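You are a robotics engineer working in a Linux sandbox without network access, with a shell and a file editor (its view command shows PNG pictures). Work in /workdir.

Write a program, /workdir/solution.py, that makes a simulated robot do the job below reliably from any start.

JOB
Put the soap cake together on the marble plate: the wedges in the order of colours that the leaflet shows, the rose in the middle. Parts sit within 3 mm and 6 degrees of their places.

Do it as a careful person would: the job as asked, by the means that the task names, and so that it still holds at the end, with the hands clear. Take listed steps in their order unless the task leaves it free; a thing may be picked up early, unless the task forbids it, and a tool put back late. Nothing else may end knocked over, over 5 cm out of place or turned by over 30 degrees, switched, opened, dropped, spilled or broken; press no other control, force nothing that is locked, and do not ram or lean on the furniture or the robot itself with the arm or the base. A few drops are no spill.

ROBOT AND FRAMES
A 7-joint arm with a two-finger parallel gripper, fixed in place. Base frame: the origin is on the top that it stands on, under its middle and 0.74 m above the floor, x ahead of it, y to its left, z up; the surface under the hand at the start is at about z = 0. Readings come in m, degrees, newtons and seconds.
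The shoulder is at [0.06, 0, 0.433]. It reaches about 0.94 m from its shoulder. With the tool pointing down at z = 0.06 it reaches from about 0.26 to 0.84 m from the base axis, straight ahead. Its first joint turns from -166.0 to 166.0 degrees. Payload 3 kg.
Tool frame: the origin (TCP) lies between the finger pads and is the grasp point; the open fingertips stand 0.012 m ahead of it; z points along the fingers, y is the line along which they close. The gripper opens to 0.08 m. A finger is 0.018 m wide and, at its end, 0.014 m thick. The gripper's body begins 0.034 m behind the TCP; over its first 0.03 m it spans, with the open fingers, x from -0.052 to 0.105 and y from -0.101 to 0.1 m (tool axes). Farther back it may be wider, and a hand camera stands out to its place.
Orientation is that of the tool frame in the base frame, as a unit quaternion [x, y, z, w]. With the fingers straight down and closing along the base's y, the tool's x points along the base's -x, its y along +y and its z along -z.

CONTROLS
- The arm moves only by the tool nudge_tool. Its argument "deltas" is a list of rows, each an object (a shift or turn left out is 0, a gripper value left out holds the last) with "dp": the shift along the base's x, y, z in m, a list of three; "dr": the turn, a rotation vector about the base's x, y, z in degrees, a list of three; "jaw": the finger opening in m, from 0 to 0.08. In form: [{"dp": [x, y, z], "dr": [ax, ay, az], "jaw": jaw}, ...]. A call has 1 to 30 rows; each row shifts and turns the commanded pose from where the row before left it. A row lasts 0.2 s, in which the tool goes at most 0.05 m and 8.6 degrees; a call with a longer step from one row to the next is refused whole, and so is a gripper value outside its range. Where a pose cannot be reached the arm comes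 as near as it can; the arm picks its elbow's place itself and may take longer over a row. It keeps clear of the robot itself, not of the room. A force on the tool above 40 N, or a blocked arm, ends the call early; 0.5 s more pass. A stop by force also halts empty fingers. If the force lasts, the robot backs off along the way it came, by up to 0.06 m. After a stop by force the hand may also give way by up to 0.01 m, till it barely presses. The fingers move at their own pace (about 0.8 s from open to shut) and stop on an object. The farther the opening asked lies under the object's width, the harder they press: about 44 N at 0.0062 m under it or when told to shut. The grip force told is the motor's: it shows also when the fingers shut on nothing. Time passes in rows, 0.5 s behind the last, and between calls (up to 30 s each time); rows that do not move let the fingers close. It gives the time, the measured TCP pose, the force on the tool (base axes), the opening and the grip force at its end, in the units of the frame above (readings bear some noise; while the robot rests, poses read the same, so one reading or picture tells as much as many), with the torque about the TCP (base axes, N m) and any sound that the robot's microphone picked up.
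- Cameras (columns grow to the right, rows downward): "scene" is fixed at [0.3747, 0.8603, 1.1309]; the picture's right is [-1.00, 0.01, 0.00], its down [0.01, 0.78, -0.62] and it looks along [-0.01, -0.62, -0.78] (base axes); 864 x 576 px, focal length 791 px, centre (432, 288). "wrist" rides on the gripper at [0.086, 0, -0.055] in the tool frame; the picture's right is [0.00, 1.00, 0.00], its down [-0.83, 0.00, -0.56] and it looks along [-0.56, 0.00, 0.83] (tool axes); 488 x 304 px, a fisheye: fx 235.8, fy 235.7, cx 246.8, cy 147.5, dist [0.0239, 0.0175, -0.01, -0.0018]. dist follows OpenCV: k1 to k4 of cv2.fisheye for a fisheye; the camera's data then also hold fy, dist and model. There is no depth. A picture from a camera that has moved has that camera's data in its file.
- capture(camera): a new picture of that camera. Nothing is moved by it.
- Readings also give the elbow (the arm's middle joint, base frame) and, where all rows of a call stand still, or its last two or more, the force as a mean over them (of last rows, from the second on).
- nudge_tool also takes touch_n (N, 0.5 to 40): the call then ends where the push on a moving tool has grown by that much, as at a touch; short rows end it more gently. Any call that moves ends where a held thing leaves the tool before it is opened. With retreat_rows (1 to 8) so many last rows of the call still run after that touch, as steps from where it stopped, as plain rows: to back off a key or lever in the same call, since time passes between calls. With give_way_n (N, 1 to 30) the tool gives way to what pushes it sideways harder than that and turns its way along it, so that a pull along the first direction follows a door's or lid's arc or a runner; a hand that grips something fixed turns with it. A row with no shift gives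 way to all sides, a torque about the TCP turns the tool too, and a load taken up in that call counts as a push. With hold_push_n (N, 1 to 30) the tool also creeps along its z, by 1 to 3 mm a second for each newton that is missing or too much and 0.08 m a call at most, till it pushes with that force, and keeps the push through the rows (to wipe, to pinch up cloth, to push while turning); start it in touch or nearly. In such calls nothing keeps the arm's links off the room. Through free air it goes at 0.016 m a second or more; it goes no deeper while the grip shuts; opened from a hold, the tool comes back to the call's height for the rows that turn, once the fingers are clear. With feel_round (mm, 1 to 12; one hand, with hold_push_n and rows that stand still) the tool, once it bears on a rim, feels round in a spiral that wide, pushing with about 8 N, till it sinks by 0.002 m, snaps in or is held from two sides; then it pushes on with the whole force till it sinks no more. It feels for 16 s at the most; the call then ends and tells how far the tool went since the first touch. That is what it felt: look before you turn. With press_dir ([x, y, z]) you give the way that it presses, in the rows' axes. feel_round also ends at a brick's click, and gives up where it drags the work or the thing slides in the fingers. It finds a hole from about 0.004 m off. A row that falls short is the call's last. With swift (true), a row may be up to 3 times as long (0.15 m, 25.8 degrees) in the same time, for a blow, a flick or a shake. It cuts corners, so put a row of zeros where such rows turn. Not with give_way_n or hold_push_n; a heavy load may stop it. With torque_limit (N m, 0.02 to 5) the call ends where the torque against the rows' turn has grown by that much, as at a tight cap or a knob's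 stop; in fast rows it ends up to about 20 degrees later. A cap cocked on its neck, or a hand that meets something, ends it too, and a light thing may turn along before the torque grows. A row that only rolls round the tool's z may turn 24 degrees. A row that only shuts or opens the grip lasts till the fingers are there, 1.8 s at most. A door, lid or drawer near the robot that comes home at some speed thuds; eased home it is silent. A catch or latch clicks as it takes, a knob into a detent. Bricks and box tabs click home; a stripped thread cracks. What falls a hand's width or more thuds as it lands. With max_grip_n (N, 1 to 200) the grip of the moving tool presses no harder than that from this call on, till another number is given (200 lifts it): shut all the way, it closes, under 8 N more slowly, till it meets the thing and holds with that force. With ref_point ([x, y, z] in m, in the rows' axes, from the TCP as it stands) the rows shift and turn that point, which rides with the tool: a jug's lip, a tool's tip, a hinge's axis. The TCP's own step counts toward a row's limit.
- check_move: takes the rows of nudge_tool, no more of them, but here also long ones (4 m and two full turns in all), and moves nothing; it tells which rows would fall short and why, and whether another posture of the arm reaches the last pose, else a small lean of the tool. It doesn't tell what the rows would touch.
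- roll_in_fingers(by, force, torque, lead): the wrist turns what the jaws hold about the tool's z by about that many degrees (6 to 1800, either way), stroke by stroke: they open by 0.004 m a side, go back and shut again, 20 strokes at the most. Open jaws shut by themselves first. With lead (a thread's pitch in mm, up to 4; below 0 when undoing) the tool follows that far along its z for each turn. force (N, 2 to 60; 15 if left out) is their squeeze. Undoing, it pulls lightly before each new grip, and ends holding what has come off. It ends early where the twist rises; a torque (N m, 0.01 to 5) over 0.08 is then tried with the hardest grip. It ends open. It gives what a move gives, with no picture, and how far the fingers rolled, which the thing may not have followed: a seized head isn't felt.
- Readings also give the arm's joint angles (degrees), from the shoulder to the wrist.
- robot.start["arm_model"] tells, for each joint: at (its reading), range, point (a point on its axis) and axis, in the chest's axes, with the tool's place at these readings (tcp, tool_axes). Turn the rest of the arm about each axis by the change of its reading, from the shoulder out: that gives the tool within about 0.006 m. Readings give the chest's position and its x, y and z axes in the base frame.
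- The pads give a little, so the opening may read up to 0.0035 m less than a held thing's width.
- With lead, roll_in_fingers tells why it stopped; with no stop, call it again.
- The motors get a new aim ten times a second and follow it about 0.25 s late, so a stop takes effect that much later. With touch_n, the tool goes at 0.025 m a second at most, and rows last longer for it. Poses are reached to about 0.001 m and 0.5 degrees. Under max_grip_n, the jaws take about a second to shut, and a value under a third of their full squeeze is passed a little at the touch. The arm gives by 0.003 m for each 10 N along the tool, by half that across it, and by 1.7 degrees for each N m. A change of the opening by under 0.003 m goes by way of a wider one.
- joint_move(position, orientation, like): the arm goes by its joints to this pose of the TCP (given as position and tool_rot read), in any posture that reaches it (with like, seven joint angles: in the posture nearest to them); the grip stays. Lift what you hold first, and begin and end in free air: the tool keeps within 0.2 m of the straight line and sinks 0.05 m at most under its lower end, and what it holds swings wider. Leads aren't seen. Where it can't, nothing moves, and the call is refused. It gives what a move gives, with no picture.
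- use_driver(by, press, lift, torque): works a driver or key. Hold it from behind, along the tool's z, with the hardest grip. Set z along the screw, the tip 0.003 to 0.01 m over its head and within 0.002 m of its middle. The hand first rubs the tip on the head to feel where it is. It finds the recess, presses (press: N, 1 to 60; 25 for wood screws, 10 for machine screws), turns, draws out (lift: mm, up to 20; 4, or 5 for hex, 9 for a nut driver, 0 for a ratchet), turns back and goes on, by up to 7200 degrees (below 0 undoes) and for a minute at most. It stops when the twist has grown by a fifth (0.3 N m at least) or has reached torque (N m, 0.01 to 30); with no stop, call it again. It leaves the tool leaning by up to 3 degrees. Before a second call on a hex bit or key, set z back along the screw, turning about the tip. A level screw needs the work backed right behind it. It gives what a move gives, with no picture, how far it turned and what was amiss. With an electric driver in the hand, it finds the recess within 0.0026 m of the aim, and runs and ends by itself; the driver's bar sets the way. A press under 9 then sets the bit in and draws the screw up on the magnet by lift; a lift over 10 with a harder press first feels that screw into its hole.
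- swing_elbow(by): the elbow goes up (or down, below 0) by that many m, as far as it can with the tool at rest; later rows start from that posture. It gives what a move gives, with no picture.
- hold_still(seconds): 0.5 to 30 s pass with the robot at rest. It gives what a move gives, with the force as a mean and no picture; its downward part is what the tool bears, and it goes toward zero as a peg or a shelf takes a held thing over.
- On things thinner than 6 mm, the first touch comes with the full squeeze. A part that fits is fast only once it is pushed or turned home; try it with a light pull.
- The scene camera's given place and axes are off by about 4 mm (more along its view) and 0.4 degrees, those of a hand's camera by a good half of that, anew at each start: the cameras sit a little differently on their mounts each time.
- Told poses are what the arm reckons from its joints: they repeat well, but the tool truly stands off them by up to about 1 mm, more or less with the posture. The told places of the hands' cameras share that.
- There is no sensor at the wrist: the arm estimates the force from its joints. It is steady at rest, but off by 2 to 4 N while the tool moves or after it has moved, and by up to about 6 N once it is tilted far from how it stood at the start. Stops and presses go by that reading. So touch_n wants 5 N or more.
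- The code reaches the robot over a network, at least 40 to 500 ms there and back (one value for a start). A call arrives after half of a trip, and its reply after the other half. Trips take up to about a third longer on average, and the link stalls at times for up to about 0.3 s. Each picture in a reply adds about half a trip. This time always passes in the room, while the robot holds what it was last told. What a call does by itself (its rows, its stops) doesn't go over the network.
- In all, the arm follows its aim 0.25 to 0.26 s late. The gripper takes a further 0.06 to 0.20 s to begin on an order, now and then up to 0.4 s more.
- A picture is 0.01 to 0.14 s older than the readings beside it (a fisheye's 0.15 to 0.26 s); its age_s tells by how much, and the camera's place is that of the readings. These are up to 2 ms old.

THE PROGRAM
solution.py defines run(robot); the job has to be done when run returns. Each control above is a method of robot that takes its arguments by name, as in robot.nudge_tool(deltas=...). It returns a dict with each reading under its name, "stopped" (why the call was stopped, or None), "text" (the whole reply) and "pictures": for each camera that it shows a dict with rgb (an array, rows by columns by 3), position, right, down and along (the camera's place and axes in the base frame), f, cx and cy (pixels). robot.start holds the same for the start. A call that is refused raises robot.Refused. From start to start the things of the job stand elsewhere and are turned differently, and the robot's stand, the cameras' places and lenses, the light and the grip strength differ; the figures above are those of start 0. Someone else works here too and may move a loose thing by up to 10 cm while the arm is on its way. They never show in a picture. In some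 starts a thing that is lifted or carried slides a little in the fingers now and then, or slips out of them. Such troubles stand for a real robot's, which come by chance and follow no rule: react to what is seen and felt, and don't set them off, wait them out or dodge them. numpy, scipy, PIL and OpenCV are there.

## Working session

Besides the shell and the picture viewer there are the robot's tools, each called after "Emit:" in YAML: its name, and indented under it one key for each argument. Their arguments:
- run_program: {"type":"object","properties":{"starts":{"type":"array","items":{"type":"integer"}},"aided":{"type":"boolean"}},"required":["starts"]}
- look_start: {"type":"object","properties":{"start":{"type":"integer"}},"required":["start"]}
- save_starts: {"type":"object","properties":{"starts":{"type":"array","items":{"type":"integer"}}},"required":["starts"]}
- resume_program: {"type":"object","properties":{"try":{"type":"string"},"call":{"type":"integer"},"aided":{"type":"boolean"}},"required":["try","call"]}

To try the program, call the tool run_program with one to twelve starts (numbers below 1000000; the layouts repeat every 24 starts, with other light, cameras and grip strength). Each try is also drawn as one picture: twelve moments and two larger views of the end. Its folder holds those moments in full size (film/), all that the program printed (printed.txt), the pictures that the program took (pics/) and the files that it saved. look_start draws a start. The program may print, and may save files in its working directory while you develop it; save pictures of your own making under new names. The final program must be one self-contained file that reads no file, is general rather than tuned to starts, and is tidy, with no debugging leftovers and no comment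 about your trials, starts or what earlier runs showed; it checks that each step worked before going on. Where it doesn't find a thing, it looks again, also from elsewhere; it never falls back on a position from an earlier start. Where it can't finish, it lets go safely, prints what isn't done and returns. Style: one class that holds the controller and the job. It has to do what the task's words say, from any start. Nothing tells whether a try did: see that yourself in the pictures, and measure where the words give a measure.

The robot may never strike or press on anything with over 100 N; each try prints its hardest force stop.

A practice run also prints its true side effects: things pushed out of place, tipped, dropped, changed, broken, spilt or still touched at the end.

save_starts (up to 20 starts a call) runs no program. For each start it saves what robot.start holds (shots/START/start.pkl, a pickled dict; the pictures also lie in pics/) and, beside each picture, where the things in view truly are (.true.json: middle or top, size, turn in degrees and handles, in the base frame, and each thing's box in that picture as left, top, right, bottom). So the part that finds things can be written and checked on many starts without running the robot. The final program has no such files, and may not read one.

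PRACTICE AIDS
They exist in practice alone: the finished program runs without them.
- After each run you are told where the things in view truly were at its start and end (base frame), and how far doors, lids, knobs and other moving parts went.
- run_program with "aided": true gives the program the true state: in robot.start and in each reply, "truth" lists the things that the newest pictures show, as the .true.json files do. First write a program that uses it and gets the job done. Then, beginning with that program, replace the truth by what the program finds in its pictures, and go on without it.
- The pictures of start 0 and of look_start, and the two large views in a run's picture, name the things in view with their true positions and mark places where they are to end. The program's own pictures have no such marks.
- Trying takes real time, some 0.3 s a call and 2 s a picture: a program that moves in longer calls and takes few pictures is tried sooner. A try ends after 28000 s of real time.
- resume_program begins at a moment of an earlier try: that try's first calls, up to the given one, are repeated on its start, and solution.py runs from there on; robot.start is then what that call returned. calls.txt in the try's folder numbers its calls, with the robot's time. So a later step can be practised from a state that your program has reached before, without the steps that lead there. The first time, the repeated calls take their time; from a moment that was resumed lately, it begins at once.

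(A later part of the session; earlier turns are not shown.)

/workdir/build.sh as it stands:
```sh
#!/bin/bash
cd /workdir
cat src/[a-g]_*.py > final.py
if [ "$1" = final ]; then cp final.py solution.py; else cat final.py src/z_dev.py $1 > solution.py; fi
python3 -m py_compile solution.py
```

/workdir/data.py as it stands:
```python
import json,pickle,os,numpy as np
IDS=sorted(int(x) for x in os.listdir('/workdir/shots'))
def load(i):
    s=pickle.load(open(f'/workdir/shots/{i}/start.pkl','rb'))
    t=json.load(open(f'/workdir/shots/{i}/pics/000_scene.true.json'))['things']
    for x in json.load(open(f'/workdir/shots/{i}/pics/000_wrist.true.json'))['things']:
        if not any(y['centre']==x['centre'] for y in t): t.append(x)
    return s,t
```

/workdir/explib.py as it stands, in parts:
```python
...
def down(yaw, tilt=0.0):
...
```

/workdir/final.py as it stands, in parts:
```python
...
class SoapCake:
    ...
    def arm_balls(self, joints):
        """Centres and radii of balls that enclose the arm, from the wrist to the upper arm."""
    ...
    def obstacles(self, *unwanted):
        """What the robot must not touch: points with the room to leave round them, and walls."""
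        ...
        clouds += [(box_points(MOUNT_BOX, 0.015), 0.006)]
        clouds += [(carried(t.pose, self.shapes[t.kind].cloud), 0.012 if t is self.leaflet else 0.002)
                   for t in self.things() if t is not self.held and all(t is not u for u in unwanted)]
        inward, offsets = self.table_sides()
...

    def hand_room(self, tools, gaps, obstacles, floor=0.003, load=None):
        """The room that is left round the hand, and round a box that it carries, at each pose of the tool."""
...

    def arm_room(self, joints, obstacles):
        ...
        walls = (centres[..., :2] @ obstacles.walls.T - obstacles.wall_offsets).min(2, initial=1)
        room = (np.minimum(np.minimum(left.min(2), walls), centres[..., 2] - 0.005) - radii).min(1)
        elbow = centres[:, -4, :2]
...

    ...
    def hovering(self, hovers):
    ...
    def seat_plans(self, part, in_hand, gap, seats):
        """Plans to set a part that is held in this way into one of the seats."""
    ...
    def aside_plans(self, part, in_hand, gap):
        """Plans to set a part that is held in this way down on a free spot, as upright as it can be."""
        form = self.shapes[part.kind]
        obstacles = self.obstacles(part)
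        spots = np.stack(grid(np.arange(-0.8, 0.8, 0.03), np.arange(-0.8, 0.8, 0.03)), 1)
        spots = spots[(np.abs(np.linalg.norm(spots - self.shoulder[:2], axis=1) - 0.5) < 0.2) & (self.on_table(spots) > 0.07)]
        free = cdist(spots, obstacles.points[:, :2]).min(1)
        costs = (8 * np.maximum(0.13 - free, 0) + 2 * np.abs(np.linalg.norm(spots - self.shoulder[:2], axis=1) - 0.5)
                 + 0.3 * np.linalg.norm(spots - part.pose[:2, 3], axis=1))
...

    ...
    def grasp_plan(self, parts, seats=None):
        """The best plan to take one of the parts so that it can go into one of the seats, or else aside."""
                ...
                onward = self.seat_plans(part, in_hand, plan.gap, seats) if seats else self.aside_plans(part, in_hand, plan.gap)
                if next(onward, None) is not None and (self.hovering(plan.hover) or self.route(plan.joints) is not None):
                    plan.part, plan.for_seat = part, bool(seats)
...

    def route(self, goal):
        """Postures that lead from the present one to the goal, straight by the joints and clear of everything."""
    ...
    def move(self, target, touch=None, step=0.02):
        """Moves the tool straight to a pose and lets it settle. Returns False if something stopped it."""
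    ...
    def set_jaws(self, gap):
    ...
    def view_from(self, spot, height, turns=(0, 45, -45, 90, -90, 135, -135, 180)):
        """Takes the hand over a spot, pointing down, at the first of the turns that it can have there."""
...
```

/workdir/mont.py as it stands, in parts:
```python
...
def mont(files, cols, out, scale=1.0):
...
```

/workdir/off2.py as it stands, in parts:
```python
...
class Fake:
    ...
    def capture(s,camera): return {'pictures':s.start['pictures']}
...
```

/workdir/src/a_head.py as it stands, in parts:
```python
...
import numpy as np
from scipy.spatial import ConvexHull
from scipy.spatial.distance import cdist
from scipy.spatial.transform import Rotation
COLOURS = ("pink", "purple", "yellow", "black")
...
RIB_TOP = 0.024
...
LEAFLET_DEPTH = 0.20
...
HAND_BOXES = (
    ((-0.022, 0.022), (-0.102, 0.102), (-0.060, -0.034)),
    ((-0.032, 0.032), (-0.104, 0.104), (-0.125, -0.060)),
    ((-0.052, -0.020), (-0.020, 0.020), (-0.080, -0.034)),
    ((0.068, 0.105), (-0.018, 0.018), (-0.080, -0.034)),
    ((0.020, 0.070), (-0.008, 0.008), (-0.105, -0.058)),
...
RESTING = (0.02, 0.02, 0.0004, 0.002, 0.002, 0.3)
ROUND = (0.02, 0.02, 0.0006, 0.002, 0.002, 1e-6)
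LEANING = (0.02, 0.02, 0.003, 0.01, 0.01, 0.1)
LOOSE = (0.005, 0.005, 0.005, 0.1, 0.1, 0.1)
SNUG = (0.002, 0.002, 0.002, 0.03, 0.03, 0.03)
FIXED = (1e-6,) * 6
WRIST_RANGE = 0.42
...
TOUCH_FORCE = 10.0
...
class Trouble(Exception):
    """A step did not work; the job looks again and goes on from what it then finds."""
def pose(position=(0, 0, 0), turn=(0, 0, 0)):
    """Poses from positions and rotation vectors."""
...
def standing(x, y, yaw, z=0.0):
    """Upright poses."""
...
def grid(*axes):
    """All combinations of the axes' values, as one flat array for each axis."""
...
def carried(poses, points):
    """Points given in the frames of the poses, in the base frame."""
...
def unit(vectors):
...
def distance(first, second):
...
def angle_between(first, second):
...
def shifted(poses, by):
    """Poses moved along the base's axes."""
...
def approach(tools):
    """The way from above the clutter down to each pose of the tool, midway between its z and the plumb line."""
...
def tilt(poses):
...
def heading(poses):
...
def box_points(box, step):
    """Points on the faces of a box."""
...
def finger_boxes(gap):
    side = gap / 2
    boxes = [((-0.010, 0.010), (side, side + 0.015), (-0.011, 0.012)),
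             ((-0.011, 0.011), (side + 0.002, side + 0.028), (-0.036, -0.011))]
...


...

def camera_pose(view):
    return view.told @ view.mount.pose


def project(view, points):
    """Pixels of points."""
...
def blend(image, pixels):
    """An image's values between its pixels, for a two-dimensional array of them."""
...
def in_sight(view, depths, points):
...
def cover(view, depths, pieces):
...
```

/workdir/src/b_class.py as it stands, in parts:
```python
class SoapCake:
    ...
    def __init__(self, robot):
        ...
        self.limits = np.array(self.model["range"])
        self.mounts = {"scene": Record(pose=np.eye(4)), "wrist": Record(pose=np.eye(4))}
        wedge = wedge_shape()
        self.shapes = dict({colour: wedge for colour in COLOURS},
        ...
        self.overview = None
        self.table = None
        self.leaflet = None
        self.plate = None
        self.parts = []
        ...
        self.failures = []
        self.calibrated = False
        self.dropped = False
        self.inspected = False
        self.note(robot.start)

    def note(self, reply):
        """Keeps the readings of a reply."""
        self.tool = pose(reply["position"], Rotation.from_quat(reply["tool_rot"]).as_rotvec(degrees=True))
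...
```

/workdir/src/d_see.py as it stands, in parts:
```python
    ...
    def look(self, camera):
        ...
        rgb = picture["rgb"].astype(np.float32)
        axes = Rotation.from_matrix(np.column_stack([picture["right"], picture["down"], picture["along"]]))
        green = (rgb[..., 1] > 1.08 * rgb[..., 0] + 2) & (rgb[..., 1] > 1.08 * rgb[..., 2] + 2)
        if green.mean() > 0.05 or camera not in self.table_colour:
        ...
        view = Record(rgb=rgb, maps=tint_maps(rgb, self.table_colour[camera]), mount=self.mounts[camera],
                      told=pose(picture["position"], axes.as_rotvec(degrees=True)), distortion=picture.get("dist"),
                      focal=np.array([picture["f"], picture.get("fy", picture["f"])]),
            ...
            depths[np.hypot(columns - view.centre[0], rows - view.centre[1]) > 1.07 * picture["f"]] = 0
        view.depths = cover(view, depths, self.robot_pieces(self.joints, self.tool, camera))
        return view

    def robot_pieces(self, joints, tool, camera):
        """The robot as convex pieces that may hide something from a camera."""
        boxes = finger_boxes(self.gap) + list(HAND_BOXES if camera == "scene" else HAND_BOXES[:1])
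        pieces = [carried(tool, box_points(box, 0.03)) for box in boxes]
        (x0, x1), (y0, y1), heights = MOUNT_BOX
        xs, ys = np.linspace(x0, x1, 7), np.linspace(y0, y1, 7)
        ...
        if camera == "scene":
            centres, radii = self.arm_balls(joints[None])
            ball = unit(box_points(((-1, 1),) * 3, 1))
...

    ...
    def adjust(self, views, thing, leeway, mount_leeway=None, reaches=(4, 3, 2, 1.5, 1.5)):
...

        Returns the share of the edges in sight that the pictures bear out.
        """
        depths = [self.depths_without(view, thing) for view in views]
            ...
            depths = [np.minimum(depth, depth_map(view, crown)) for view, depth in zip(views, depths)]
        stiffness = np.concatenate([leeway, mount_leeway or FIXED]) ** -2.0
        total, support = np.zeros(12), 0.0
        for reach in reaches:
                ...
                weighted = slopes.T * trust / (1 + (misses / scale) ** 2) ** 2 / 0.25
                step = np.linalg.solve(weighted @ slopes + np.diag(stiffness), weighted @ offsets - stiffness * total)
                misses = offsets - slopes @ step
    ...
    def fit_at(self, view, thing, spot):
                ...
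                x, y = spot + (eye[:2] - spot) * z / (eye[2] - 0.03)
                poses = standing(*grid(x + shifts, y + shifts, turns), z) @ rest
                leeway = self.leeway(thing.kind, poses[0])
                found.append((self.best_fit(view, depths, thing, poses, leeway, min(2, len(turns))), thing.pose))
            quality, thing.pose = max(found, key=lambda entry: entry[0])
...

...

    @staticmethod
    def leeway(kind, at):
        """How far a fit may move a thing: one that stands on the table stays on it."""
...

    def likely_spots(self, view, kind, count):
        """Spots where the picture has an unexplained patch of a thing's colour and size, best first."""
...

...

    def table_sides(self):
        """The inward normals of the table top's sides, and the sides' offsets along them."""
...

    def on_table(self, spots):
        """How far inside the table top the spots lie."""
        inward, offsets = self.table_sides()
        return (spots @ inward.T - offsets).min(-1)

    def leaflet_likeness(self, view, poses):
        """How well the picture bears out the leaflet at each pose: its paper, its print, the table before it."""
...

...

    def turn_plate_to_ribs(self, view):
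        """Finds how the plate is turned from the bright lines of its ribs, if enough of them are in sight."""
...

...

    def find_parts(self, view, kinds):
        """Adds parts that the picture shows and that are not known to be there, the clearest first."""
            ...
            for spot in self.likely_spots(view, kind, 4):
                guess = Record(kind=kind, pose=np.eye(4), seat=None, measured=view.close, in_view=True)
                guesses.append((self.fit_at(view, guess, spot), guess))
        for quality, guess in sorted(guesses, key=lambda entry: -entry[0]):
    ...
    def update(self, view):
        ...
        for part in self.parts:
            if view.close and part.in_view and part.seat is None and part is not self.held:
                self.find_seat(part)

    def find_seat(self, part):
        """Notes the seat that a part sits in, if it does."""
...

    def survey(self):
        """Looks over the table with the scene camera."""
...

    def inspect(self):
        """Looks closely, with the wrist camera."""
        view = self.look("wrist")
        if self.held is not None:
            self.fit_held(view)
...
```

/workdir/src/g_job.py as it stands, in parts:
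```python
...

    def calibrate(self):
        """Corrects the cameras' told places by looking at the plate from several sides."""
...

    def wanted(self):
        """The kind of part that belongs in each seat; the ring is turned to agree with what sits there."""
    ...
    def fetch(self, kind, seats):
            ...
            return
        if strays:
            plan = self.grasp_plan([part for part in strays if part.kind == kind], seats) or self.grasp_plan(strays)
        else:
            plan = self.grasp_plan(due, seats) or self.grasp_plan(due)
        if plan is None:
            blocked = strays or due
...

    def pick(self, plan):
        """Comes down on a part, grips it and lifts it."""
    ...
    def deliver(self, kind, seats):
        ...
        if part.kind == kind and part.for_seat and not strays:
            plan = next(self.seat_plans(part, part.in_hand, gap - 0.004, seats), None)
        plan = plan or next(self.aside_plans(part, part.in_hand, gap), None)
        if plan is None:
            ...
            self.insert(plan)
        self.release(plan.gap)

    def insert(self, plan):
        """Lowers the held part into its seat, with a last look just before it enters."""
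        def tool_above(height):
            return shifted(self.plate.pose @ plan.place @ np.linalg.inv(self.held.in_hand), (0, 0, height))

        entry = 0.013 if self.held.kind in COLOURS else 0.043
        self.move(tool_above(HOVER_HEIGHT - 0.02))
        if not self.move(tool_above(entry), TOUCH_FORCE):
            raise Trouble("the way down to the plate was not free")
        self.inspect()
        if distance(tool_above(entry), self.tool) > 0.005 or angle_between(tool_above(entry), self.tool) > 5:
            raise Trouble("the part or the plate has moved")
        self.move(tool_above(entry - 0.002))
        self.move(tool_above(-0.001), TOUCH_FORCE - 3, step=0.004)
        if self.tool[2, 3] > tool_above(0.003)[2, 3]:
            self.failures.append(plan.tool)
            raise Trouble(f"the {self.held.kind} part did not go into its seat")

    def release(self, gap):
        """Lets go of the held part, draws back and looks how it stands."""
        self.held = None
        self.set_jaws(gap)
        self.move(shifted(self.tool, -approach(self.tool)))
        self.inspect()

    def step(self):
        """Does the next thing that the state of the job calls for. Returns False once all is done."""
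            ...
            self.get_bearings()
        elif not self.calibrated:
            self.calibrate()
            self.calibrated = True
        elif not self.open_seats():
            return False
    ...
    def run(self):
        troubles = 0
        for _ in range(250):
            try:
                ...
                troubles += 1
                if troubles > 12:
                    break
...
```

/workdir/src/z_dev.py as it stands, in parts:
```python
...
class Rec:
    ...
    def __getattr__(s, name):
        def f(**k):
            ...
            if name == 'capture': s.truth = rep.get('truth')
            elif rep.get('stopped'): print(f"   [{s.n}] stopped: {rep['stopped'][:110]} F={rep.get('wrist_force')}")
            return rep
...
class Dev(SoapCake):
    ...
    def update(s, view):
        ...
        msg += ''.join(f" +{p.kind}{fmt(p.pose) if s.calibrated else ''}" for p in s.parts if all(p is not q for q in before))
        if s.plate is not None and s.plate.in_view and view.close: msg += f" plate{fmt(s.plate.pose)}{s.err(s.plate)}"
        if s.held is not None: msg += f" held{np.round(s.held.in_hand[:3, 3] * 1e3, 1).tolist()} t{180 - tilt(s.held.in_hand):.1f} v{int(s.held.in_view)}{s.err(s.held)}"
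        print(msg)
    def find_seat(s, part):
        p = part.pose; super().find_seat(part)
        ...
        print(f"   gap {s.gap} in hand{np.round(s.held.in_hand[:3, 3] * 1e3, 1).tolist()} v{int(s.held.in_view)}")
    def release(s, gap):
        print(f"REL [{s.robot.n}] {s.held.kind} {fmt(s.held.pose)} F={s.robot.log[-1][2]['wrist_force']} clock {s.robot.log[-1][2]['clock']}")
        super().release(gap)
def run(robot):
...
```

```bash
cd /workdir; python3 - <<'EOF'
def sub(f,*pairs):
    s=open(f).read()
    for a,b in pairs:
        assert s.count(a)==1,(f,s.count(a),a)
        s=s.replace(a,b)
    open(f,'w').write(s)
def cut(f,a,b,new):
    s=open(f).read(); i=s.index(a); j=s.index(b,i) if b else len(s); open(f,'w').write(s[:i]+new+s[j:])
open('ed.py','w').write('''def sub(f,*pairs):
    f='/workdir/src/'+f+'.py'; s=open(f).read()
    for a,b in pairs:
        assert s.count(a)==1,(f,s.count(a),a)
        s=s.replace(a,b)
    open(f,'w').write(s)
def cut(f,a,b,new):
    f='/workdir/src/'+f+'.py'; s=open(f).read(); i=s.index(a); j=s.index(b,i) if b else len(s); open(f,'w').write(s[:i]+new+s[j:])
''')
from ed import sub,cut
sub('a_head',
 ("SNUG = (0.002, 0.002, 0.002, 0.03, 0.03, 0.03)\n","SLIDING = (0.003, 0.0001, 0.003, 0.002, 0.06, 0.002)\nSEATED = (0.0004, 0.0004, 0.0002, 0.002, 0.002, 0.01)\n"),
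 ("def camera_pose(view):",'''def told_pose(picture):
    axes = Rotation.from_matrix(np.column_stack([picture["right"], picture["down"], picture["along"]]))
    return pose(picture["position"], axes.as_rotvec(degrees=True))


def camera_pose(view):'''),
 ("((-0.010, 0.010), (side, side + 0.015), (-0.011, 0.012))","((-0.009, 0.009), (side, side + 0.015), (-0.011, 0.012))"))
sub('b_class',
 ('''        self.mounts = {"scene": Record(pose=np.eye(4)), "wrist": Record(pose=np.eye(4))}\n''',''),
 ("        self.note(robot.start)\n",'''        self.note(robot.start)
        self.mounts = {"scene": Record(pose=np.eye(4)),
                       "wrist": Record(pose=np.linalg.inv(self.tool) @ told_pose(robot.start["pictures"]["wrist"]))}
'''),
 ("        self.table = None\n","        self.table = None\n        self.level = 0.0\n"))
sub('d_see',
 ('''        axes = Rotation.from_matrix(np.column_stack([picture["right"], picture["down"], picture["along"]]))\n''',''),
 ('''told=pose(picture["position"], axes.as_rotvec(degrees=True)),''','''told=self.tool if camera == "wrist" else told_pose(picture),'''),
 ('''        view.depths = cover(view, depths, self.robot_pieces(self.joints, self.tool, camera))
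''','''        fingers = [carried(self.tool, box_points(box, 1)) for box in finger_boxes(self.gap)]
        view.depths = np.minimum(cover(view, depths, self.robot_pieces(camera)), depth_map(view, fingers))
'''),
 ("def robot_pieces(self, joints, tool, camera):","def robot_pieces(self, camera):"),
 ('''        boxes = finger_boxes(self.gap) + list(HAND_BOXES if camera == "scene" else HAND_BOXES[:1])
        pieces = [carried(tool, box_points(box, 0.03)) for box in boxes]
''','''        pieces = [carried(self.tool, box_points(box, 0.03)) for box in HAND_BOXES[:None if camera == "scene" else 1]]
'''),
 ("self.arm_balls(joints[None])","self.arm_balls(self.joints[None])"),
 ('''        stiffness = np.concatenate([leeway, mount_leeway or FIXED]) ** -2.0
''','''        axes = self.tool[:3, :3] if thing is self.held else np.eye(3)
        axes = block_diag(axes, axes, np.eye(6))
        stiffness = axes @ np.diag(np.concatenate([leeway, mount_leeway or FIXED]) ** -2.0) @ axes.T
'''),
 ("weighted @ slopes + np.diag(stiffness), weighted @ offsets - stiffness * total","weighted @ slopes + stiffness, weighted @ offsets - stiffness @ total"),
 ('''        Returns the share of the edges in sight that the pictures bear out.
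''','''        The leeway of a held part is in the tool's axes. Returns the share of the edges in sight
        that the pictures bear out.
'''),
 ('''                poses = standing(*grid(x + shifts, y + shifts, turns), z) @ rest
                leeway = self.leeway(thing.kind, poses[0])
''','''                poses = standing(*grid(x + shifts, y + shifts, turns), self.level + z) @ rest
                leeway = LOOSE if z else self.settled(thing.kind, poses[0])[1]
'''))
sub('a_head',("from scipy.spatial import ConvexHull\n","from scipy.linalg import block_diag\nfrom scipy.spatial import ConvexHull\n"))
cut('d_see',"    @staticmethod\n    def leeway(","    def likely_spots(",'''    def settled(self, kind, at):
        """The pose at rest on the table that a pose is close to, if any, and the leeway for a fit from there."""
        rests = self.shapes[kind].rests
        rest = rests[np.argmax(rests[:, 2, :3] @ at[2, :3])]
        up = at[:3, :3] @ rest[2, :3]
        if up[2] < 0.97 or abs(at[2, 3] - rest[2, 3] - self.level) > 0.01:
            return at, LOOSE
        lying = pose(turn=Rotation.align_vectors([(0, 0, 1)], [up])[0].as_rotvec(degrees=True)) @ at
        lying[:3, 3] = (*at[:2, 3], rest[2, 3] + self.level)
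        return lying, RESTING if kind in COLOURS or tilt(rest) > 1 else ROUND

''')
cut('d_see',"    def turn_plate_to_ribs(","    def find_parts(",'''    def rib_turn(self, views):
        """By how much the plate's bright ribs are turned from where they should be; None if they do not show."""
        turns = np.arange(-22.5, 22.5, 0.25)
        radii, angles = grid(np.arange(0.032, 0.075, 0.002), np.arange(22.5, 360, 45))
        angles = np.radians(angles + turns[:, None])
        out, side = (np.stack([np.cos(angles + a), np.sin(angles + a), 0 * angles], -1) for a in (0, np.pi / 2))
        lines = [carried(self.plate.pose, radii[:, None] * out + shift * side + (0, 0, RIB_TOP - 0.0005))
                 for shift in (0, 0.003, -0.003)]
        ridge, share = 0, 0
        for view in views:
            depths = self.depths_without(view, self.plate)
            seen = in_sight(view, depths, lines[1]) & in_sight(view, depths, lines[2])
            crest, left, right = (blend(np.log(view.rgb.mean(2) + 6), project(view, line)) for line in lines)
            ridge = ridge + (np.clip(crest - (left + right) / 2, -0.3, 0.3) * seen).mean(1) / len(views)
            share = share + seen.mean(1) / len(views)
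        ridge = sum(np.roll(ridge, step) for step in (-2, -1, 0, 1, 2)) / 5
        best = np.argmax(ridge)
        return turns[best] if share[best] > 0.2 and ridge[best] - np.median(ridge) > 0.03 * share[best] else None

    # ------------------------------------------------------------------ keeping track of things

    def follow(self, view, thing):
        """Fits a known thing anew where it was. Returns False if the picture shows that it is gone."""
        was = thing.pose
        depths = self.depths_without(view, thing)
        (colours,), (share,) = self.likeness(view, depths, thing.kind, was[None])
        thing.in_view = False
        if share < 0.3 or not self.in_range(view, was[:3, 3]):
            return True
        if thing is not self.plate and thing.seat is not None:
            return colours / share > -0.1
        start, leeway = self.settled(thing.kind, was)
        shifts = np.arange(-3, 4) * (0.002 if thing.measured else 0.004)
        x, y, turns = grid(shifts, shifts, (0,) if leeway is ROUND else (0, -6, 6, -12, 12))
        poses = standing(x + was[0, 3], y + was[1, 3], turns) @ shifted(start, was[:3, 3] * (-1, -1, 0))
        quality = self.best_fit(view, depths, thing, poses, leeway)
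        if quality < 0.7:
            near = thing.pose
            if thing is self.plate:
                anew = self.best_fit(view, depths, thing, start[None], leeway)
            else:
                anew = self.fit_at(view, thing, self.middle(thing.kind, was)[:2])
            quality, thing.pose = max((quality, near), (anew, thing.pose), key=lambda entry: entry[0])
        thing.in_view = bool(quality > (0.55 if view.close else 0.45))
        sharp = self.is_sharp(view, thing)
        if thing.in_view and (sharp or not thing.measured or distance(was, thing.pose) > 0.012):
            thing.measured = sharp
        else:
            thing.pose = was
        return thing.in_view or share < 0.6 and colours / share > -0.5

    def is_sharp(self, view, thing):
        """Whether a picture is taken from near enough to measure a thing in it."""
        return bool(view.close and distance(camera_pose(view), thing.pose) < 0.26)

    def middle(self, kind, at):
        return carried(at, self.shapes[kind].middle[None])[..., 0, :]

    def follow_plate(self, view):
        """Brings the plate up to date, and with it the parts that sit in it."""
        plate = self.plate
        was = np.eye(4) if plate is None else plate.pose
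        if plate is None or not self.follow(view, plate):
            self.plate, found = None, []
            parts, self.parts = self.parts, [part for part in self.parts if part.seat is None]
            for spot in self.likely_spots(view, "plate", 3):
                guess = Record(kind="plate", pose=was, measured=False, in_view=True)
                found.append((self.fit_at(view, guess, spot), guess))
            quality, guess = max(found, key=lambda entry: entry[0], default=(0, None))
            self.plate, self.parts = guess if quality > 0.6 else plate, parts
        if self.plate is not None:
            turn = self.rib_turn([view]) if self.plate.in_view and self.is_sharp(view, self.plate) else None
            if distance(was, self.plate.pose) > 0.004 or abs(turn or 0) > 5:
                self.plate_measured = False
            self.carry_seated()

    def carry_seated(self):
        for part in self.parts:
            if part.seat is not None:
                part.pose = self.plate.pose @ self.seats[part.seat]

''')
sub('d_see',("seat=None, measured=view.close, in_view=True)\n                guesses","seat=None, measured=False, in_view=True)\n                guesses"),
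 ('''            if view.close and part.in_view and part.seat is None and part is not self.held:
                self.find_seat(part)
''','''            if part.in_view and part.seat is None and part is not self.held and self.is_sharp(view, part):
                self.check_seat(view, part, 0.05)
'''))
cut('d_see',"    def find_seat(","    def survey(",'''    def check_seat(self, view, part, trust):
        """Decides whether a part sits in the seat next to it: no other pose may fit better by more than trust."""
        if self.plate is None:
            return
        places = self.plate.pose @ self.seats
        seat = int(np.argmin(distance(places[:8], part.pose))) if part.kind in COLOURS else 8
        place, was = places[seat], part.pose
        if distance(place, was) > 0.015:
            return
        depths = self.depths_without(view, part)
        seated = self.best_fit(view, depths, part, place[None], SEATED)
        raised = shifted(place, (0, 0, 0.004)) @ pose(turn=[(9, 0, 0), (-9, 0, 0), (0, 9, 0), (0, -9, 0)])
        others = [(self.best_fit(view, depths, part, start[None], LOOSE), part.pose)
                  for start in [was, shifted(place, (0, 0, 0.008)), *raised]]
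        others = [(quality, at) for quality, at in others
                  if distance(at, place) > 0.003 or (angle_between(at, place) if seat < 8 else tilt(at)) > 6]
        quality, part.pose = max(others, key=lambda entry: entry[0], default=(-1, was))
        part.seat, part.verdict = None, (seated, quality)
        if seated > max(quality - trust, 0.45 - trust):
            part.seat, part.pose = seat, place

    def fit_held(self, view):
        """Finds how the held part sits in the fingers; it may have slid or swung between them."""
        part = self.held
        depths = self.depths_without(view, part)
        was = part.pose
        found = [(self.best_fit(view, depths, part, was[None], FIXED) + 0.03, was),
                 (self.best_fit(view, depths, part, was[None], SLIDING), part.pose)]
        if found[1][0] < 0.75:
            steps = np.arange(-5, 6) * 0.004
            x, z, swing = grid(steps, steps, np.arange(-40, 41, 8))
            slides = self.tool @ pose(np.stack([x, 0 * x, z], 1), np.outer(swing, (0, 1, 0))) @ part.in_hand
            found += [(self.best_fit(view, depths, part, slides, leeway) - price, part.pose)
                      for leeway, price in ((SLIDING, 0.03), (LOOSE, 0.12))]
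        quality, part.pose = max(found, key=lambda entry: entry[0])
        part.in_view, part.verdict = quality > 0.45, [q for q, _ in found]
        if not part.in_view:
            part.pose = was
        part.in_hand = np.linalg.inv(self.tool) @ part.pose

''')
sub('d_see',('''    def inspect(self):
        """Looks closely, with the wrist camera."""
        view = self.look("wrist")
''','''    def inspect(self):
        """Looks closely, with the wrist camera, and returns the view."""
        view = self.look("wrist")
'''))
cut('c_kin',"        inward, offsets = self.table_sides()","    def hand_room(",'''        walls, offsets = self.walls()
        return Record(points=np.vstack([points for points, _ in clouds]), own=own, walls=walls, wall_offsets=offsets,
                      room=np.concatenate([np.full(len(points), room) for points, room in clouds]))

    def walls(self):
        """Inward normals and offsets of the walls that may stand behind the leaflet and at the table's near end."""
        if self.leaflet is None:
            return np.zeros((0, 2)), np.zeros(0)
        along = unit(self.leaflet.pose[:2, 0])
        sides = np.roll(self.table, -1, 0) - self.table
        lengths = (sides @ along) * (np.abs(unit(sides) @ along) > 0.99)
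        if np.abs(lengths).max() > 0.3:
            along = unit((sides * lengths[:, None]).sum(0))
        forward = along[::-1] * (1, -1)
        back = min((self.table @ forward).min(), self.leaflet.pose[:2, 3] @ forward - LEAFLET_DEPTH + 0.01)
        along = along * np.sign((self.table @ along).min() + (self.table @ along).max())
        return np.array([forward, along]), np.array([back - 0.01, min((self.table @ along).min(), -0.27) - 0.03])

''')
cut('c_kin',"        room = (np.minimum(np.minimum(left.min(2)",None,"        return (np.minimum(np.minimum(left.min(2), walls), centres[..., 2] - 0.005) - radii).min(1)\n")
sub('c_kin',("0.012 if t is self.leaflet else 0.002)\n                   for t in self.things()","0.012 if t is self.leaflet else 0.0005 if t.measured else 0.003)\n                   for t in self.things()"))
cut('d_see',"    def table_sides(","    def leaflet_likeness(",'''    def on_table(self, spots):
        """How far inside the table top the spots lie."""
        inward = unit(np.roll(self.table, -1, 0) - self.table)[:, ::-1] * (-1, 1)
        return (spots @ inward.T - (self.table * inward).sum(1)).min(-1)

''')
sub('e_plan',("if next(onward, None) is not None and (self.hovering(plan.hover) or self.route(plan.joints) is not None):","if next(onward, None) is not None and self.has_route(plan):"),
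 ("    def route(self, goal):",'''    def has_route(self, plan):
        return self.hovering(plan.hover) or self.route(plan.joints) is not None

    def route(self, goal):'''),
 ("        form = self.shapes[part.kind]\n        obstacles = self.obstacles(part)\n","        obstacles = self.obstacles(part)\n"),
 ("8 * np.maximum(0.13 - free, 0)","8 * np.maximum(0.14 - free, 0) + 3 * np.maximum(0.25 - leaflet, 0)"),
 ("        costs = (8 *","        leaflet = cdist(spots, carried(self.leaflet.pose, self.shapes[\"leaflet\"].cloud)[:, :2]).min(1)\n        costs = (8 *"))
cut('g_job',"    def calibrate(self):","    def wanted(",'''    def measure_plate(self):
        """Measures the plate from several sides; the first time, this also corrects the cameras' told places."""
        if not self.calibrated:
            self.plate.pose = standing(*self.plate.pose[:2, 3], heading(self.leaflet.pose))
        views = []
        for turns in ((-90, -70, -110), (0, 20, -20), (100, 80, 120), (170, 150, -150)):
            if self.view_from(self.plate.pose[:2, 3], 0.14, turns):
                was = self.plate.pose
                view = self.inspect()
                views = (views if distance(was, self.plate.pose) < 0.008 else []) + [view] * self.plate.in_view
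        if len(views) < 2:
            raise Trouble("the plate could not be measured")
        if not self.calibrated:
            self.calibrate(views)
        self.adjust(views, self.plate, ROUND)
        turn = self.rib_turn(views)
        if turn is None and not any(part.seat is not None for part in self.parts):
            raise Trouble("the plate's ribs could not be made out")
        self.plate.pose = self.plate.pose @ standing(0, 0, turn or 0)
        self.carry_seated()
        self.plate_measured = True

    def calibrate(self, views):
        """Finds the wrist camera's true place and the table's level from the plate, then the scene camera's."""
        self.adjust(views, self.plate, (0.02, 0.02, 0.002, 0.001, 0.001, 1e-6), (0.002,) * 3 + (0.004,) * 3, (4, 3, 2, 1.5, 1.5, 1.5))
        self.level = self.plate.pose[2, 3]
        scene, wide = self.overview, (10, 8, 6, 4, 2, 2)
        if self.adjust([scene], self.plate, FIXED, (0.004, 0.004, 0.006, 0.007, 0.007, 0.007), wide) < 0.4:
            scene.mount.pose = np.eye(4)
        self.adjust([scene], self.leaflet, LEANING, reaches=wide)
        self.calibrated = True

''')
sub('g_job',('''        elif not self.calibrated:
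            self.calibrate()
            self.calibrated = True
''','''        elif not self.plate_measured:
            self.measure_plate()
'''),
('''        if strays:
            plan = self.grasp_plan([part for part in strays if part.kind == kind], seats) or self.grasp_plan(strays)
        else:
            plan = self.grasp_plan(due, seats) or self.grasp_plan(due)
''','''        plan = self.grasp_plan(strays) if strays else self.grasp_plan(due, seats) or self.grasp_plan(due)
'''),
("plan = next(self.seat_plans(part, part.in_hand, gap - 0.004, seats), None)","plan = next(filter(self.has_route, self.seat_plans(part, part.in_hand, gap - 0.004, seats)), None)"),
("plan or next(self.aside_plans(part, part.in_hand, gap), None)","plan or next(filter(self.has_route, itertools.islice(self.aside_plans(part, part.in_hand, gap), 20)), None)"),
("        self.release(plan.gap)\n","        self.release(plan.gap, plan.seat)\n"),
("for _ in range(250):","for _ in range(110):"),("troubles > 12","troubles > 8"))
cut('g_job',"    def insert(","    def step(",'''    def insert(self, plan):
        """Lowers the held part into its seat, lining it up once more just before it enters."""
        entry = shifted(plan.tool, (0, 0, 0.012 if self.held.kind in COLOURS else 0.04))
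        self.move(shifted(plan.tool, (0, 0, 0.07)))
        if not self.move(entry, TOUCH_FORCE):
            raise Trouble("the way down to the plate was not free")
        for _ in range(2):
            if np.linalg.norm(self.tool[:2, 3] - entry[:2, 3]) > 0.0004 or angle_between(self.tool, entry) > 0.6:
                self.move(entry)
        self.move(shifted(plan.tool, (0, 0, -0.0005)), TOUCH_FORCE - 3, step=0.004)
        if self.tool[2, 3] > plan.tool[2, 3] + 0.0045:
            self.failures.append(plan.tool)
            raise Trouble(f"the {self.held.kind} part did not go into its seat")

    def release(self, gap, seat=None):
        """Lets go of the held part, draws back and looks how it stands."""
        part, self.held = self.held, None
        part.seat = seat
        self.set_jaws(gap)
        self.move(shifted(self.tool, -approach(self.tool)))
        view = self.inspect()
        if seat is not None and any(other is part for other in self.parts):
            self.check_seat(view, part, 0.2)
        self.survey()

''')
sub('b_class',("        self.calibrated = False\n","        self.calibrated = False\n        self.plate_measured = False\n"))
cut('z_dev',"    def find_seat(","    def pick(",'''    def check_seat(s, view, part, trust):
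        part.verdict = None; super().check_seat(view, part, trust)
        if part.verdict is not None: print(f"   seat {part.kind} {part.seat} {np.round(part.verdict, 2)}{s.err(part)}")
    def measure_plate(s):
        super().measure_plate(); print(f"PLATE [{s.robot.n}] {fmt(s.plate.pose)}{s.err(s.plate)}")
    def insert(s, plan):
        try: super().insert(plan)
        finally: print(f"   in {plan.seat} off {np.round((s.tool[:3, 3] - plan.tool[:3, 3]) * 1e3, 1)}")
''')
sub('z_dev',("def release(s, gap):","def release(s, gap, seat=None):"),("super().release(gap)","super().release(gap, seat)"),
 ("v{int(s.held.in_view)}{s.err(s.held)}\"","q{np.round(s.held.verdict, 2)}{s.err(s.held)}\""),
 ("        print(msg)\n","        if ' +' in msg or ' -' in msg or s.held is not None or not s.calibrated: print(msg)\n"),
 ("elif rep.get('stopped'):","elif rep.get('stopped') and 'as was asked' not in rep['stopped']:"),
 ("s.plate.in_view and view.close: msg += f\" plate{fmt(s.plate.pose)}{s.err(s.plate)}\"","s.plate.in_view and view.close: msg += f\" plate{s.err(s.plate)}\""))
EOF
./build.sh; OMP_NUM_THREADS=1 python3 off2.py 0 1 3
```

```text
0 init 0.2 survey 2.7 leaflet True plate True missing [] True False
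    pink [0.18 0.06] ASIDE tilt 50 phi 8 [-0. -0. 32.] [ -3  17   4 162  19  50   2] 0.5s route 2 0.0s
    purple [ 0.17 -0.18] ASIDE tilt 10 phi 112 [ 3. -7. 41.] [ -65   22   -6  151 -156  -17    4] 0.5s route 4 0.1s
    yellow [0.77 0.06] ASIDE tilt 0 phi 68 [ 3.  7. 32.] [ 37  66 -44  80  50  55  99] 0.7s route 4 0.5s
    black [ 0.27 -0.23] ASIDE tilt 0 phi -68 [ 3. -7. 32.] [-44  13   3 169  18  -3 -55] 0.4s route 2 0.0s
1 init 0.2 survey 2.3 leaflet True plate True missing [] True True
    purple [0.23 0.24] ASIDE tilt 0 phi -38 [ 0. -5. 32.] [ 53  14  -4 169 -19  -3  72] 1.2s route 4 0.7s
    black [0.91 0.06] ASIDE tilt 30 phi 180 [-0. -8. 32.] [ 16  66 -13  73  27  14 -12] 0.4s route 2 0.0s
    rose [ 0.26 -0.01] seat tilt 0 phi 180 [ 0.  0. 62.] [-23  10  35 164 142  -9 -95] 0.3s route 2 0.0s
3 init 0.2 survey 2.4 leaflet True plate True missing [] True True
    purple [ 0.82 -0.22] ASIDE tilt 10 phi 0 [-0.  0. 32.] [-13  63  -4  67   9  40 -20] 0.6s route 2 0.0s
    purple [ 0.09 -0.24] ASIDE tilt 10 phi 112 [ 3. -7. 32.] [-120   11   24  169  -67   14    7] 0.3s route 2 0.0s
```

Emit:
run_program:
  starts: [2]
  aided: true

```text
start 2: the program ran to its end; ended at 430 s after 219 calls; force stops 0; side effects: none; picture: runs/010_start2/film.png
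truly, at the start (base frame, m): marble plate middle [0.547, 0.239, 0.012], turned 14.0 degrees; pink soap wedge middle [0.795, 0.205, 0.029], turned 174.0 degrees; purple soap wedge middle [0.246, 0.399, 0.029], turned -31.0 degrees; yellow soap wedge middle [0.718, 0.159, 0.029], turned 71.0 degrees; black soap wedge middle [0.363, 0.31, 0.029], turned 12.0 degrees; pink soap wedge middle [0.24, 0.125, 0.029], turned 65.0 degrees; purple soap wedge middle [0.657, 0.056, 0.029], turned -118.0 degrees; yellow soap wedge middle [0.444, 0.066, 0.029], turned -45.0 degrees; black soap wedge middle [0.905, 0.155, 0.029], turned 3.0 degrees; soap rose middle [0.292, -0.042, 0.036], turned -120.0 degrees; soap cake leaflet middle [0.533, 0.484, 0.133], turned 0.0 degrees
truly, at the end (base frame, m): marble plate middle [0.547, 0.239, 0.012], turned 14.0 degrees; pink soap wedge middle [0.535, 0.29, 0.045], turned 104.0 degrees; yellow soap wedge middle [0.497, 0.226, 0.045], turned -166.0 degrees; black soap wedge middle [0.574, 0.283, 0.045], turned 59.0 degrees; pink soap wedge middle [0.56, 0.188, 0.045], turned -76.0 degrees; purple soap wedge middle [0.591, 0.213, 0.045], turned -31.0 degrees; yellow soap wedge middle [0.598, 0.251, 0.045], turned 14.0 degrees; black soap wedge middle [0.929, 0.156, 0.029], turned 1.0 degrees; soap rose middle [0.292, -0.042, 0.036], turned -120.0 degrees; soap cake leaflet middle [0.533, 0.484, 0.133], turned 0.0 degrees
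, -1.0] -0.9d T0 tilt 0 seat=True q=[11, 48, 3, 95, -4, 38, 35]
   gap 0.0479 in hand[-1.2, -0.4, 32.7] v1
   [150] wrist 1.1s plate err[-0.6, -1.0, -1.2] -0.1d T0 held[-1.5, -0.3, 32.4] t1.2 q[0.96 0.97] err[-0.6, 0.0, -0.9] -0.5d T0
   in 4 off [ 0.1 -0.1  0.2]
REL [154] yellow (0.4960,0.2256,0.0150 h-166.4 t0.2) F=[0.4, -0.2, 2.2] clock 307.4
   [157] wrist 0.9s plate err[-0.5, -1.2, -1.2] -0.1d T0
   seat yellow 4 [0.93 0.66] err[-1.0, -0.7, -1.2] -0.1d T0
PICK [161] black (0.3625,0.3092,-0.0015 h12.0 t0.1) err[-0.5, -0.8, -1.5] -0.0d T0 tilt 0 seat=True q=[42, 22, 3, 148, -5, 10, -52]
   gap 0.0479 in hand[0.2, -0.1, 31.8] v1
   [171] wrist 1.3s plate err[-0.7, -0.3, -0.7] -0.1d T0 held[0.1, -0.0, 31.3] t1.0 q[0.92 0.93] err[-0.1, -0.4, -0.9] 0.1d T0
   in 1 off [ 0.1  0.  -0.3]
REL [176] black (0.5732,0.2833,0.0150 h58.7 t0.2) F=[-2.2, 2.0, -1.9] clock 348.9
   seat black 1 [0.81 0.68] err[-0.8, 0.2, -0.7] -0.1d T0
PICK [183] black (0.9049,0.1550,-0.0012 h2.9 t0.0) err[-0.1, 0.0, -1.2] -0.1d T0 tilt 40 seat=False q=[17, 65, -10, 80, -13, -4, -154]
   [187] stopped: stopped in row 1: the held thing left the tool; the commanded pose is now the measured one F=[0.3, -0.5, -2.3]
Trying again: the fingers shut without the black part.
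   [191] wrist 0.3s -black(0.9049,0.1550,-0.0012 h2.9 t0.0) +black(0.9291,0.1557,-0.0013 h1.1 t0.0)
   [195] wrist 1.9s plate err[-0.7, -0.3, -0.7] -0.1d T0
Trying again: the black part cannot be reached.
   [196] wrist 1.9s plate err[-0.7, -0.3, -0.7] -0.1d T0
   [199] wrist 1.9s plate err[-0.7, -0.3, -0.7] -0.1d T0
Trying again: the black part cannot be reached.
   [200] wrist 1.9s plate err[-0.7, -0.3, -0.7] -0.1d T0
   [203] wrist 2.0s plate err[-0.7, -0.3, -0.7] -0.1d T0
Trying again: the black part cannot be reached.
   [204] wrist 1.9s plate err[-0.7, -0.3, -0.7] -0.1d T0
   [207] wrist 1.9s plate err[-0.7, -0.3, -0.7] -0.1d T0
Trying again: the black part cannot be reached.
   [208] wrist 1.9s plate err[-0.7, -0.3, -0.7] -0.1d T0
   [211] wrist 1.8s plate err[-0.7, -0.3, -0.7] -0.1d T0
Trying again: the black part cannot be reached.
   [212] wrist 1.9s plate err[-0.7, -0.3, -0.7] -0.1d T0
   [215] wrist 1.8s plate err[-0.7, -0.3, -0.7] -0.1d T0
Trying again: the black part cannot be reached.
   [216] wrist 1.9s plate err[-0.7, -0.3, -0.7] -0.1d T0
   [219] wrist 1.9s plate err[-0.7, -0.3, -0.7] -0.1d T0
Trying again: the black part cannot be reached.
END [('black', [5]), ('rose', [8])] cpu 69 mount [ 84.2  -0.8 -54.8]
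```

```bash
cd /workdir; grep -n "seat \| in [0-9]\|PLATE\|Trying" runs/010_start2/printed.txt | head -20 | cut -c1-150; python3 - <<'EOF'
from replay import *
from mont import mont
log=pickle.load(open('runs/010_start2/log.pkl','rb'))
for n in range(180,192):
    nm,k,r=log[n]
    if nm!='capture': print(n,nm,len(k.get('deltas',[])),r['position'],r['finger_gap'],r['grasp_force'],r['wrist_force'],r['joint angles'])
mont([log[n][2]['pictures']['wrist']['rgb'][...,::-1].copy() for n in (183,191)],2,'v/a.png',1)
EOF
```

```text
6:PLATE [17] (0.5463,0.2383,-0.0011 h13.9 t0.1) err[-0.7, -0.7, -1.1] -0.1d T0
11:   in 2 off [ 0.8  0.5 -0.3]
14:   seat pink 2 [0.91 0.65] err[-1.3, -1.4, -1.3] -0.1d T0
17:Trying again: the robot refused a move: it found no way there; nothing moved.
21:   in 6 off [ 0.4 -0.1  0.3]
24:   seat pink 6 [0.9  0.71] err[-1.0, -0.2, -0.8] -0.1d T0
28:   in 7 off [-0.1  0.6 -0.5]
31:   seat purple 7 [0.87 0.87] err[0.3, -1.8, -0.7] -0.1d T0
36:   in 3 off [-0.3  0.4  0.2]
39:   seat purple 3 [0.87 0.65] err[-1.0, -0.9, -1.1] -0.1d T0
43:   in 0 off [-0.  -0.1  0.4]
46:   seat yellow 0 [0.83 0.68] err[-1.4, 0.0, -1.2] -0.1d T0
50:   in 4 off [ 0.1 -0.1  0.2]
53:   seat yellow 4 [0.93 0.66] err[-1.0, -0.7, -1.2] -0.1d T0
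57:   in 1 off [ 0.1  0.  -0.3]
59:   seat black 1 [0.81 0.68] err[-0.8, 0.2, -0.7] -0.1d T0
62:Trying again: the fingers shut without the black part.
65:Trying again: the black part cannot be reached.
68:Trying again: the black part cannot be reached.
71:Trying again: the black part cannot be reached.
181 joint_move 0 [0.8538, 0.1523, 0.125] 0.0559 0.0 [-0.9, -0.1, -1.6] [17.4, 64.8, -10.5, 80.2, -12.6, -4.3, -153.7]
182 nudge_tool 4 [0.8539, 0.1523, 0.1251] 0.0559 0.1 [-1.2, 0.1, -1.5] [17.4, 64.8, -10.5, 80.2, -12.6, -4.3, -153.7]
184 nudge_tool 1 [0.854, 0.1522, 0.125] 0.0659 0.0 [-0.9, 0.4, -1.7] [17.4, 64.8, -10.5, 80.2, -12.6, -4.3, -153.6]
185 nudge_tool 4 [0.854, 0.1523, 0.1263] 0.0659 0.1 [-0.6, 0.7, -1.6] [17.2, 64.6, -10.2, 80.1, -12.8, -3.5, -153.8]
186 nudge_tool 9 [0.8892, 0.1543, 0.0308] 0.0659 0.0 [0.0, -0.4, -2.3] [12.5, 90.0, -6.2, 45.0, -13.1, 6.0, -155.7]
187 nudge_tool 1 [0.8891, 0.1543, 0.0305] 0.008 0.0 [0.3, -0.5, -2.3] [12.5, 90.1, -6.2, 45.0, -13.1, 6.0, -155.7]
188 nudge_tool 4 [0.8891, 0.1543, 0.0304] 0.0 0.1 [0.1, -0.2, -2.2] [12.5, 90.1, -6.2, 45.0, -13.1, 6.0, -155.7]
189 nudge_tool 1 [0.8891, 0.1543, 0.0303] 0.0659 0.0 [0.5, -0.1, -2.3] [12.5, 90.1, -6.2, 44.9, -13.1, 6.0, -155.7]
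190 nudge_tool 9 [0.853, 0.1525, 0.13] 0.0659 0.0 [0.4, -0.5, -0.5] [16.6, 63.8, -10.0, 80.6, -16.9, -3.3, -150.3]
```

View /workdir/v/a.png

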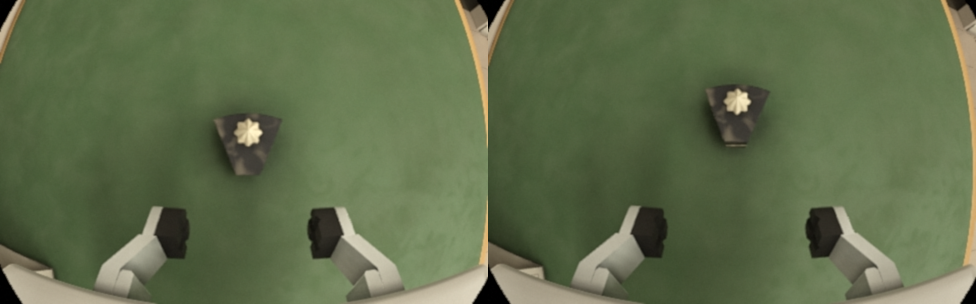

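```bash
cd /workdir; cat explib.py > solution.py; cat >> solution.py <<'EOF'
def run(robot):
    r=robot; S={'L':robot.start}
    def go(p,R=None,jaw=None,step=.04,**k):
        L=S['L']; p0=np.array(L['position']); R0=Rot.from_quat(L['tool_rot']).as_matrix(); R=R0 if R is None else R
        dp=np.array(p)-p0; dr=Rot.from_matrix(R@R0.T).as_rotvec(degrees=True)
        n=int(max(1,np.ceil(np.linalg.norm(dp)/step),np.ceil(np.linalg.norm(dr)/8)))
        rows=[dict(dp=(dp/n).tolist(),dr=(dr/n).tolist()) for _ in range(n)]
        if jaw is not None: rows[0]['jaw']=jaw
        S['L']=L=r.nudge_tool(deltas=rows+[dict(dp=[0,0,0])]*2,**k); return L
    def jaw(g,f=15):
        S['L']=r.nudge_tool(deltas=[{'jaw':g}],max_grip_n=f); S['L']=L=r.nudge_tool(deltas=[dict(dp=[0,0,0])]*3); return L['finger_gap'],L['grasp_force']
    def truth(tag):
        T=r.capture(camera='wrist')['truth']; T=T['things'] if isinstance(T,dict) else T
        x=min([x for x in T if 'wedge' in x['name']],key=lambda x:np.hypot(x['centre'][0]-.45,x['centre'][1]-.06))
        print(tag,x['centre'],x['yaw'],x['tilt'],S['L']['position'],S['L']['finger_gap'],S['L']['wrist_force']); a=np.radians(x['yaw'])
        return (lambda dx,z,dy=0: [x['centre'][0]+dx*np.cos(a)-dy*np.sin(a),x['centre'][1]+dx*np.sin(a)+dy*np.cos(a),z]),x['yaw']
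    def up(): p=S['L']['position']; go([p[0],p[1],.11])
    go([.444,.066,.13],down(135)); at,yaw=truth('start')
    jaw(0); go(at(.0078,.085)); L=go(at(.0078,.05),step=.004,touch_n=6); print('dollop top',L['position'][2]-.012); up()
    go(at(-.015,.075)); L=go(at(-.015,.05),step=.004,touch_n=6); print('top face',L['position'][2]-.012); top=L['position'][2]; up(); at,yaw=truth('touched')
    jaw(.04); go(at(.0078,.1)); go(at(.0078,top+.001),touch_n=8); print('pinch',jaw(0,8)); truth('pinched')
    p=np.array(S['L']['position']); go(p+[0,0,.01],step=.003); truth('lifted'); go(p,step=.003); jaw(.04); up(); at,yaw=truth('after pinch')
    jaw(0); go(at(-.013,.075)); L=go(at(-.013,.05),step=.004,touch_n=6); p=np.array(L['position']); go(np.array(at(-.033,p[2]-.001)),step=.003); up(); at,yaw=truth('after drag')
    jaw(.07); go(at(-.002,.1),down(yaw+180)); go(at(-.002,.03),touch_n=8); print('side',jaw(0,6)); truth('side 6N'); print(jaw(0,15)); truth('side 15N'); r.hold_still(seconds=2); truth('held'); jaw(.07); up()
EOF
```

```text
(no output)
```

Emit:
run_program:
  starts: [2]
  aided: true

```text
start 2: the program ran to its end; ended at 79 s after 47 calls; force stops 0; side effects: none; picture: runs/011_start2/film.png
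truly, at the start (base frame, m): marble plate middle [0.547, 0.239, 0.012], turned 14.0 degrees; pink soap wedge middle [0.795, 0.205, 0.029], turned 174.0 degrees; purple soap wedge middle [0.246, 0.399, 0.029], turned -31.0 degrees; yellow soap wedge middle [0.718, 0.159, 0.029], turned 71.0 degrees; black soap wedge middle [0.363, 0.31, 0.029], turned 12.0 degrees; pink soap wedge middle [0.24, 0.125, 0.029], turned 65.0 degrees; purple soap wedge middle [0.657, 0.056, 0.029], turned -118.0 degrees; yellow soap wedge middle [0.444, 0.066, 0.029], turned -45.0 degrees; black soap wedge middle [0.905, 0.155, 0.029], turned 3.0 degrees; soap rose middle [0.292, -0.042, 0.036], turned -120.0 degrees; soap cake leaflet middle [0.533, 0.484, 0.133], turned 0.0 degrees
truly, at the end (base frame, m): marble plate middle [0.547, 0.239, 0.012], turned 14.0 degrees; pink soap wedge middle [0.795, 0.205, 0.029], turned 174.0 degrees; purple soap wedge middle [0.246, 0.399, 0.029], turned -31.0 degrees; yellow soap wedge middle [0.718, 0.159, 0.029], turned 71.0 degrees; black soap wedge middle [0.363, 0.31, 0.029], turned 12.0 degrees; pink soap wedge middle [0.24, 0.125, 0.029], turned 65.0 degrees; purple soap wedge middle [0.657, 0.056, 0.029], turned -118.0 degrees; yellow soap wedge middle [0.442, 0.07, 0.029], turned -44.0 degrees; black soap wedge middle [0.905, 0.155, 0.029], turned 3.0 degrees; soap rose middle [0.292, -0.042, 0.036], turned -120.0 degrees; soap cake leaflet middle [0.533, 0.484, 0.133], turned 0.0 degrees
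start [0.444, 0.066, 0.029] -45.0 0 [0.4441, 0.0657, 0.1299] 0.08 [-1.4, 0.4, -0.6]
dollop top 0.05790000000000001
top face 0.0441
touched [0.444, 0.066, 0.029] -45.0 0 [0.4336, 0.0767, 0.1101] 0.0 [-1.4, -1.5, -2.0]
pinch (0.0172, 9.6)
pinched [0.444, 0.067, 0.029] -44.0 0 [0.4495, 0.0607, 0.0567] 0.0172 [-0.1, 1.3, -0.5]
lifted [0.444, 0.067, 0.039] -44.0 0 [0.4494, 0.0606, 0.0667] 0.0172 [-0.2, 0.0, -2.3]
after pinch [0.444, 0.067, 0.029] -44.0 0 [0.449, 0.0609, 0.1103] 0.0401 [-2.3, -0.8, -1.0]
after drag [0.442, 0.069, 0.029] -44.0 0 [0.4201, 0.0899, 0.1084] 0.0 [-1.4, -0.7, -0.5]
side (0.0445, 4.7)
side 6N [0.442, 0.07, 0.029] -44.0 0 [0.4408, 0.0704, 0.0299] 0.0445 [0.2, -1.3, 0.5]
(0.0443, 12.9)
side 15N [0.442, 0.07, 0.029] -44.0 0 [0.4408, 0.0704, 0.0299] 0.0443 [0.2, -1.3, 0.5]
held [0.442, 0.07, 0.029] -44.0 0 [0.4408, 0.0704, 0.0299] 0.0443 [0.2, -1.3, 0.5]
```

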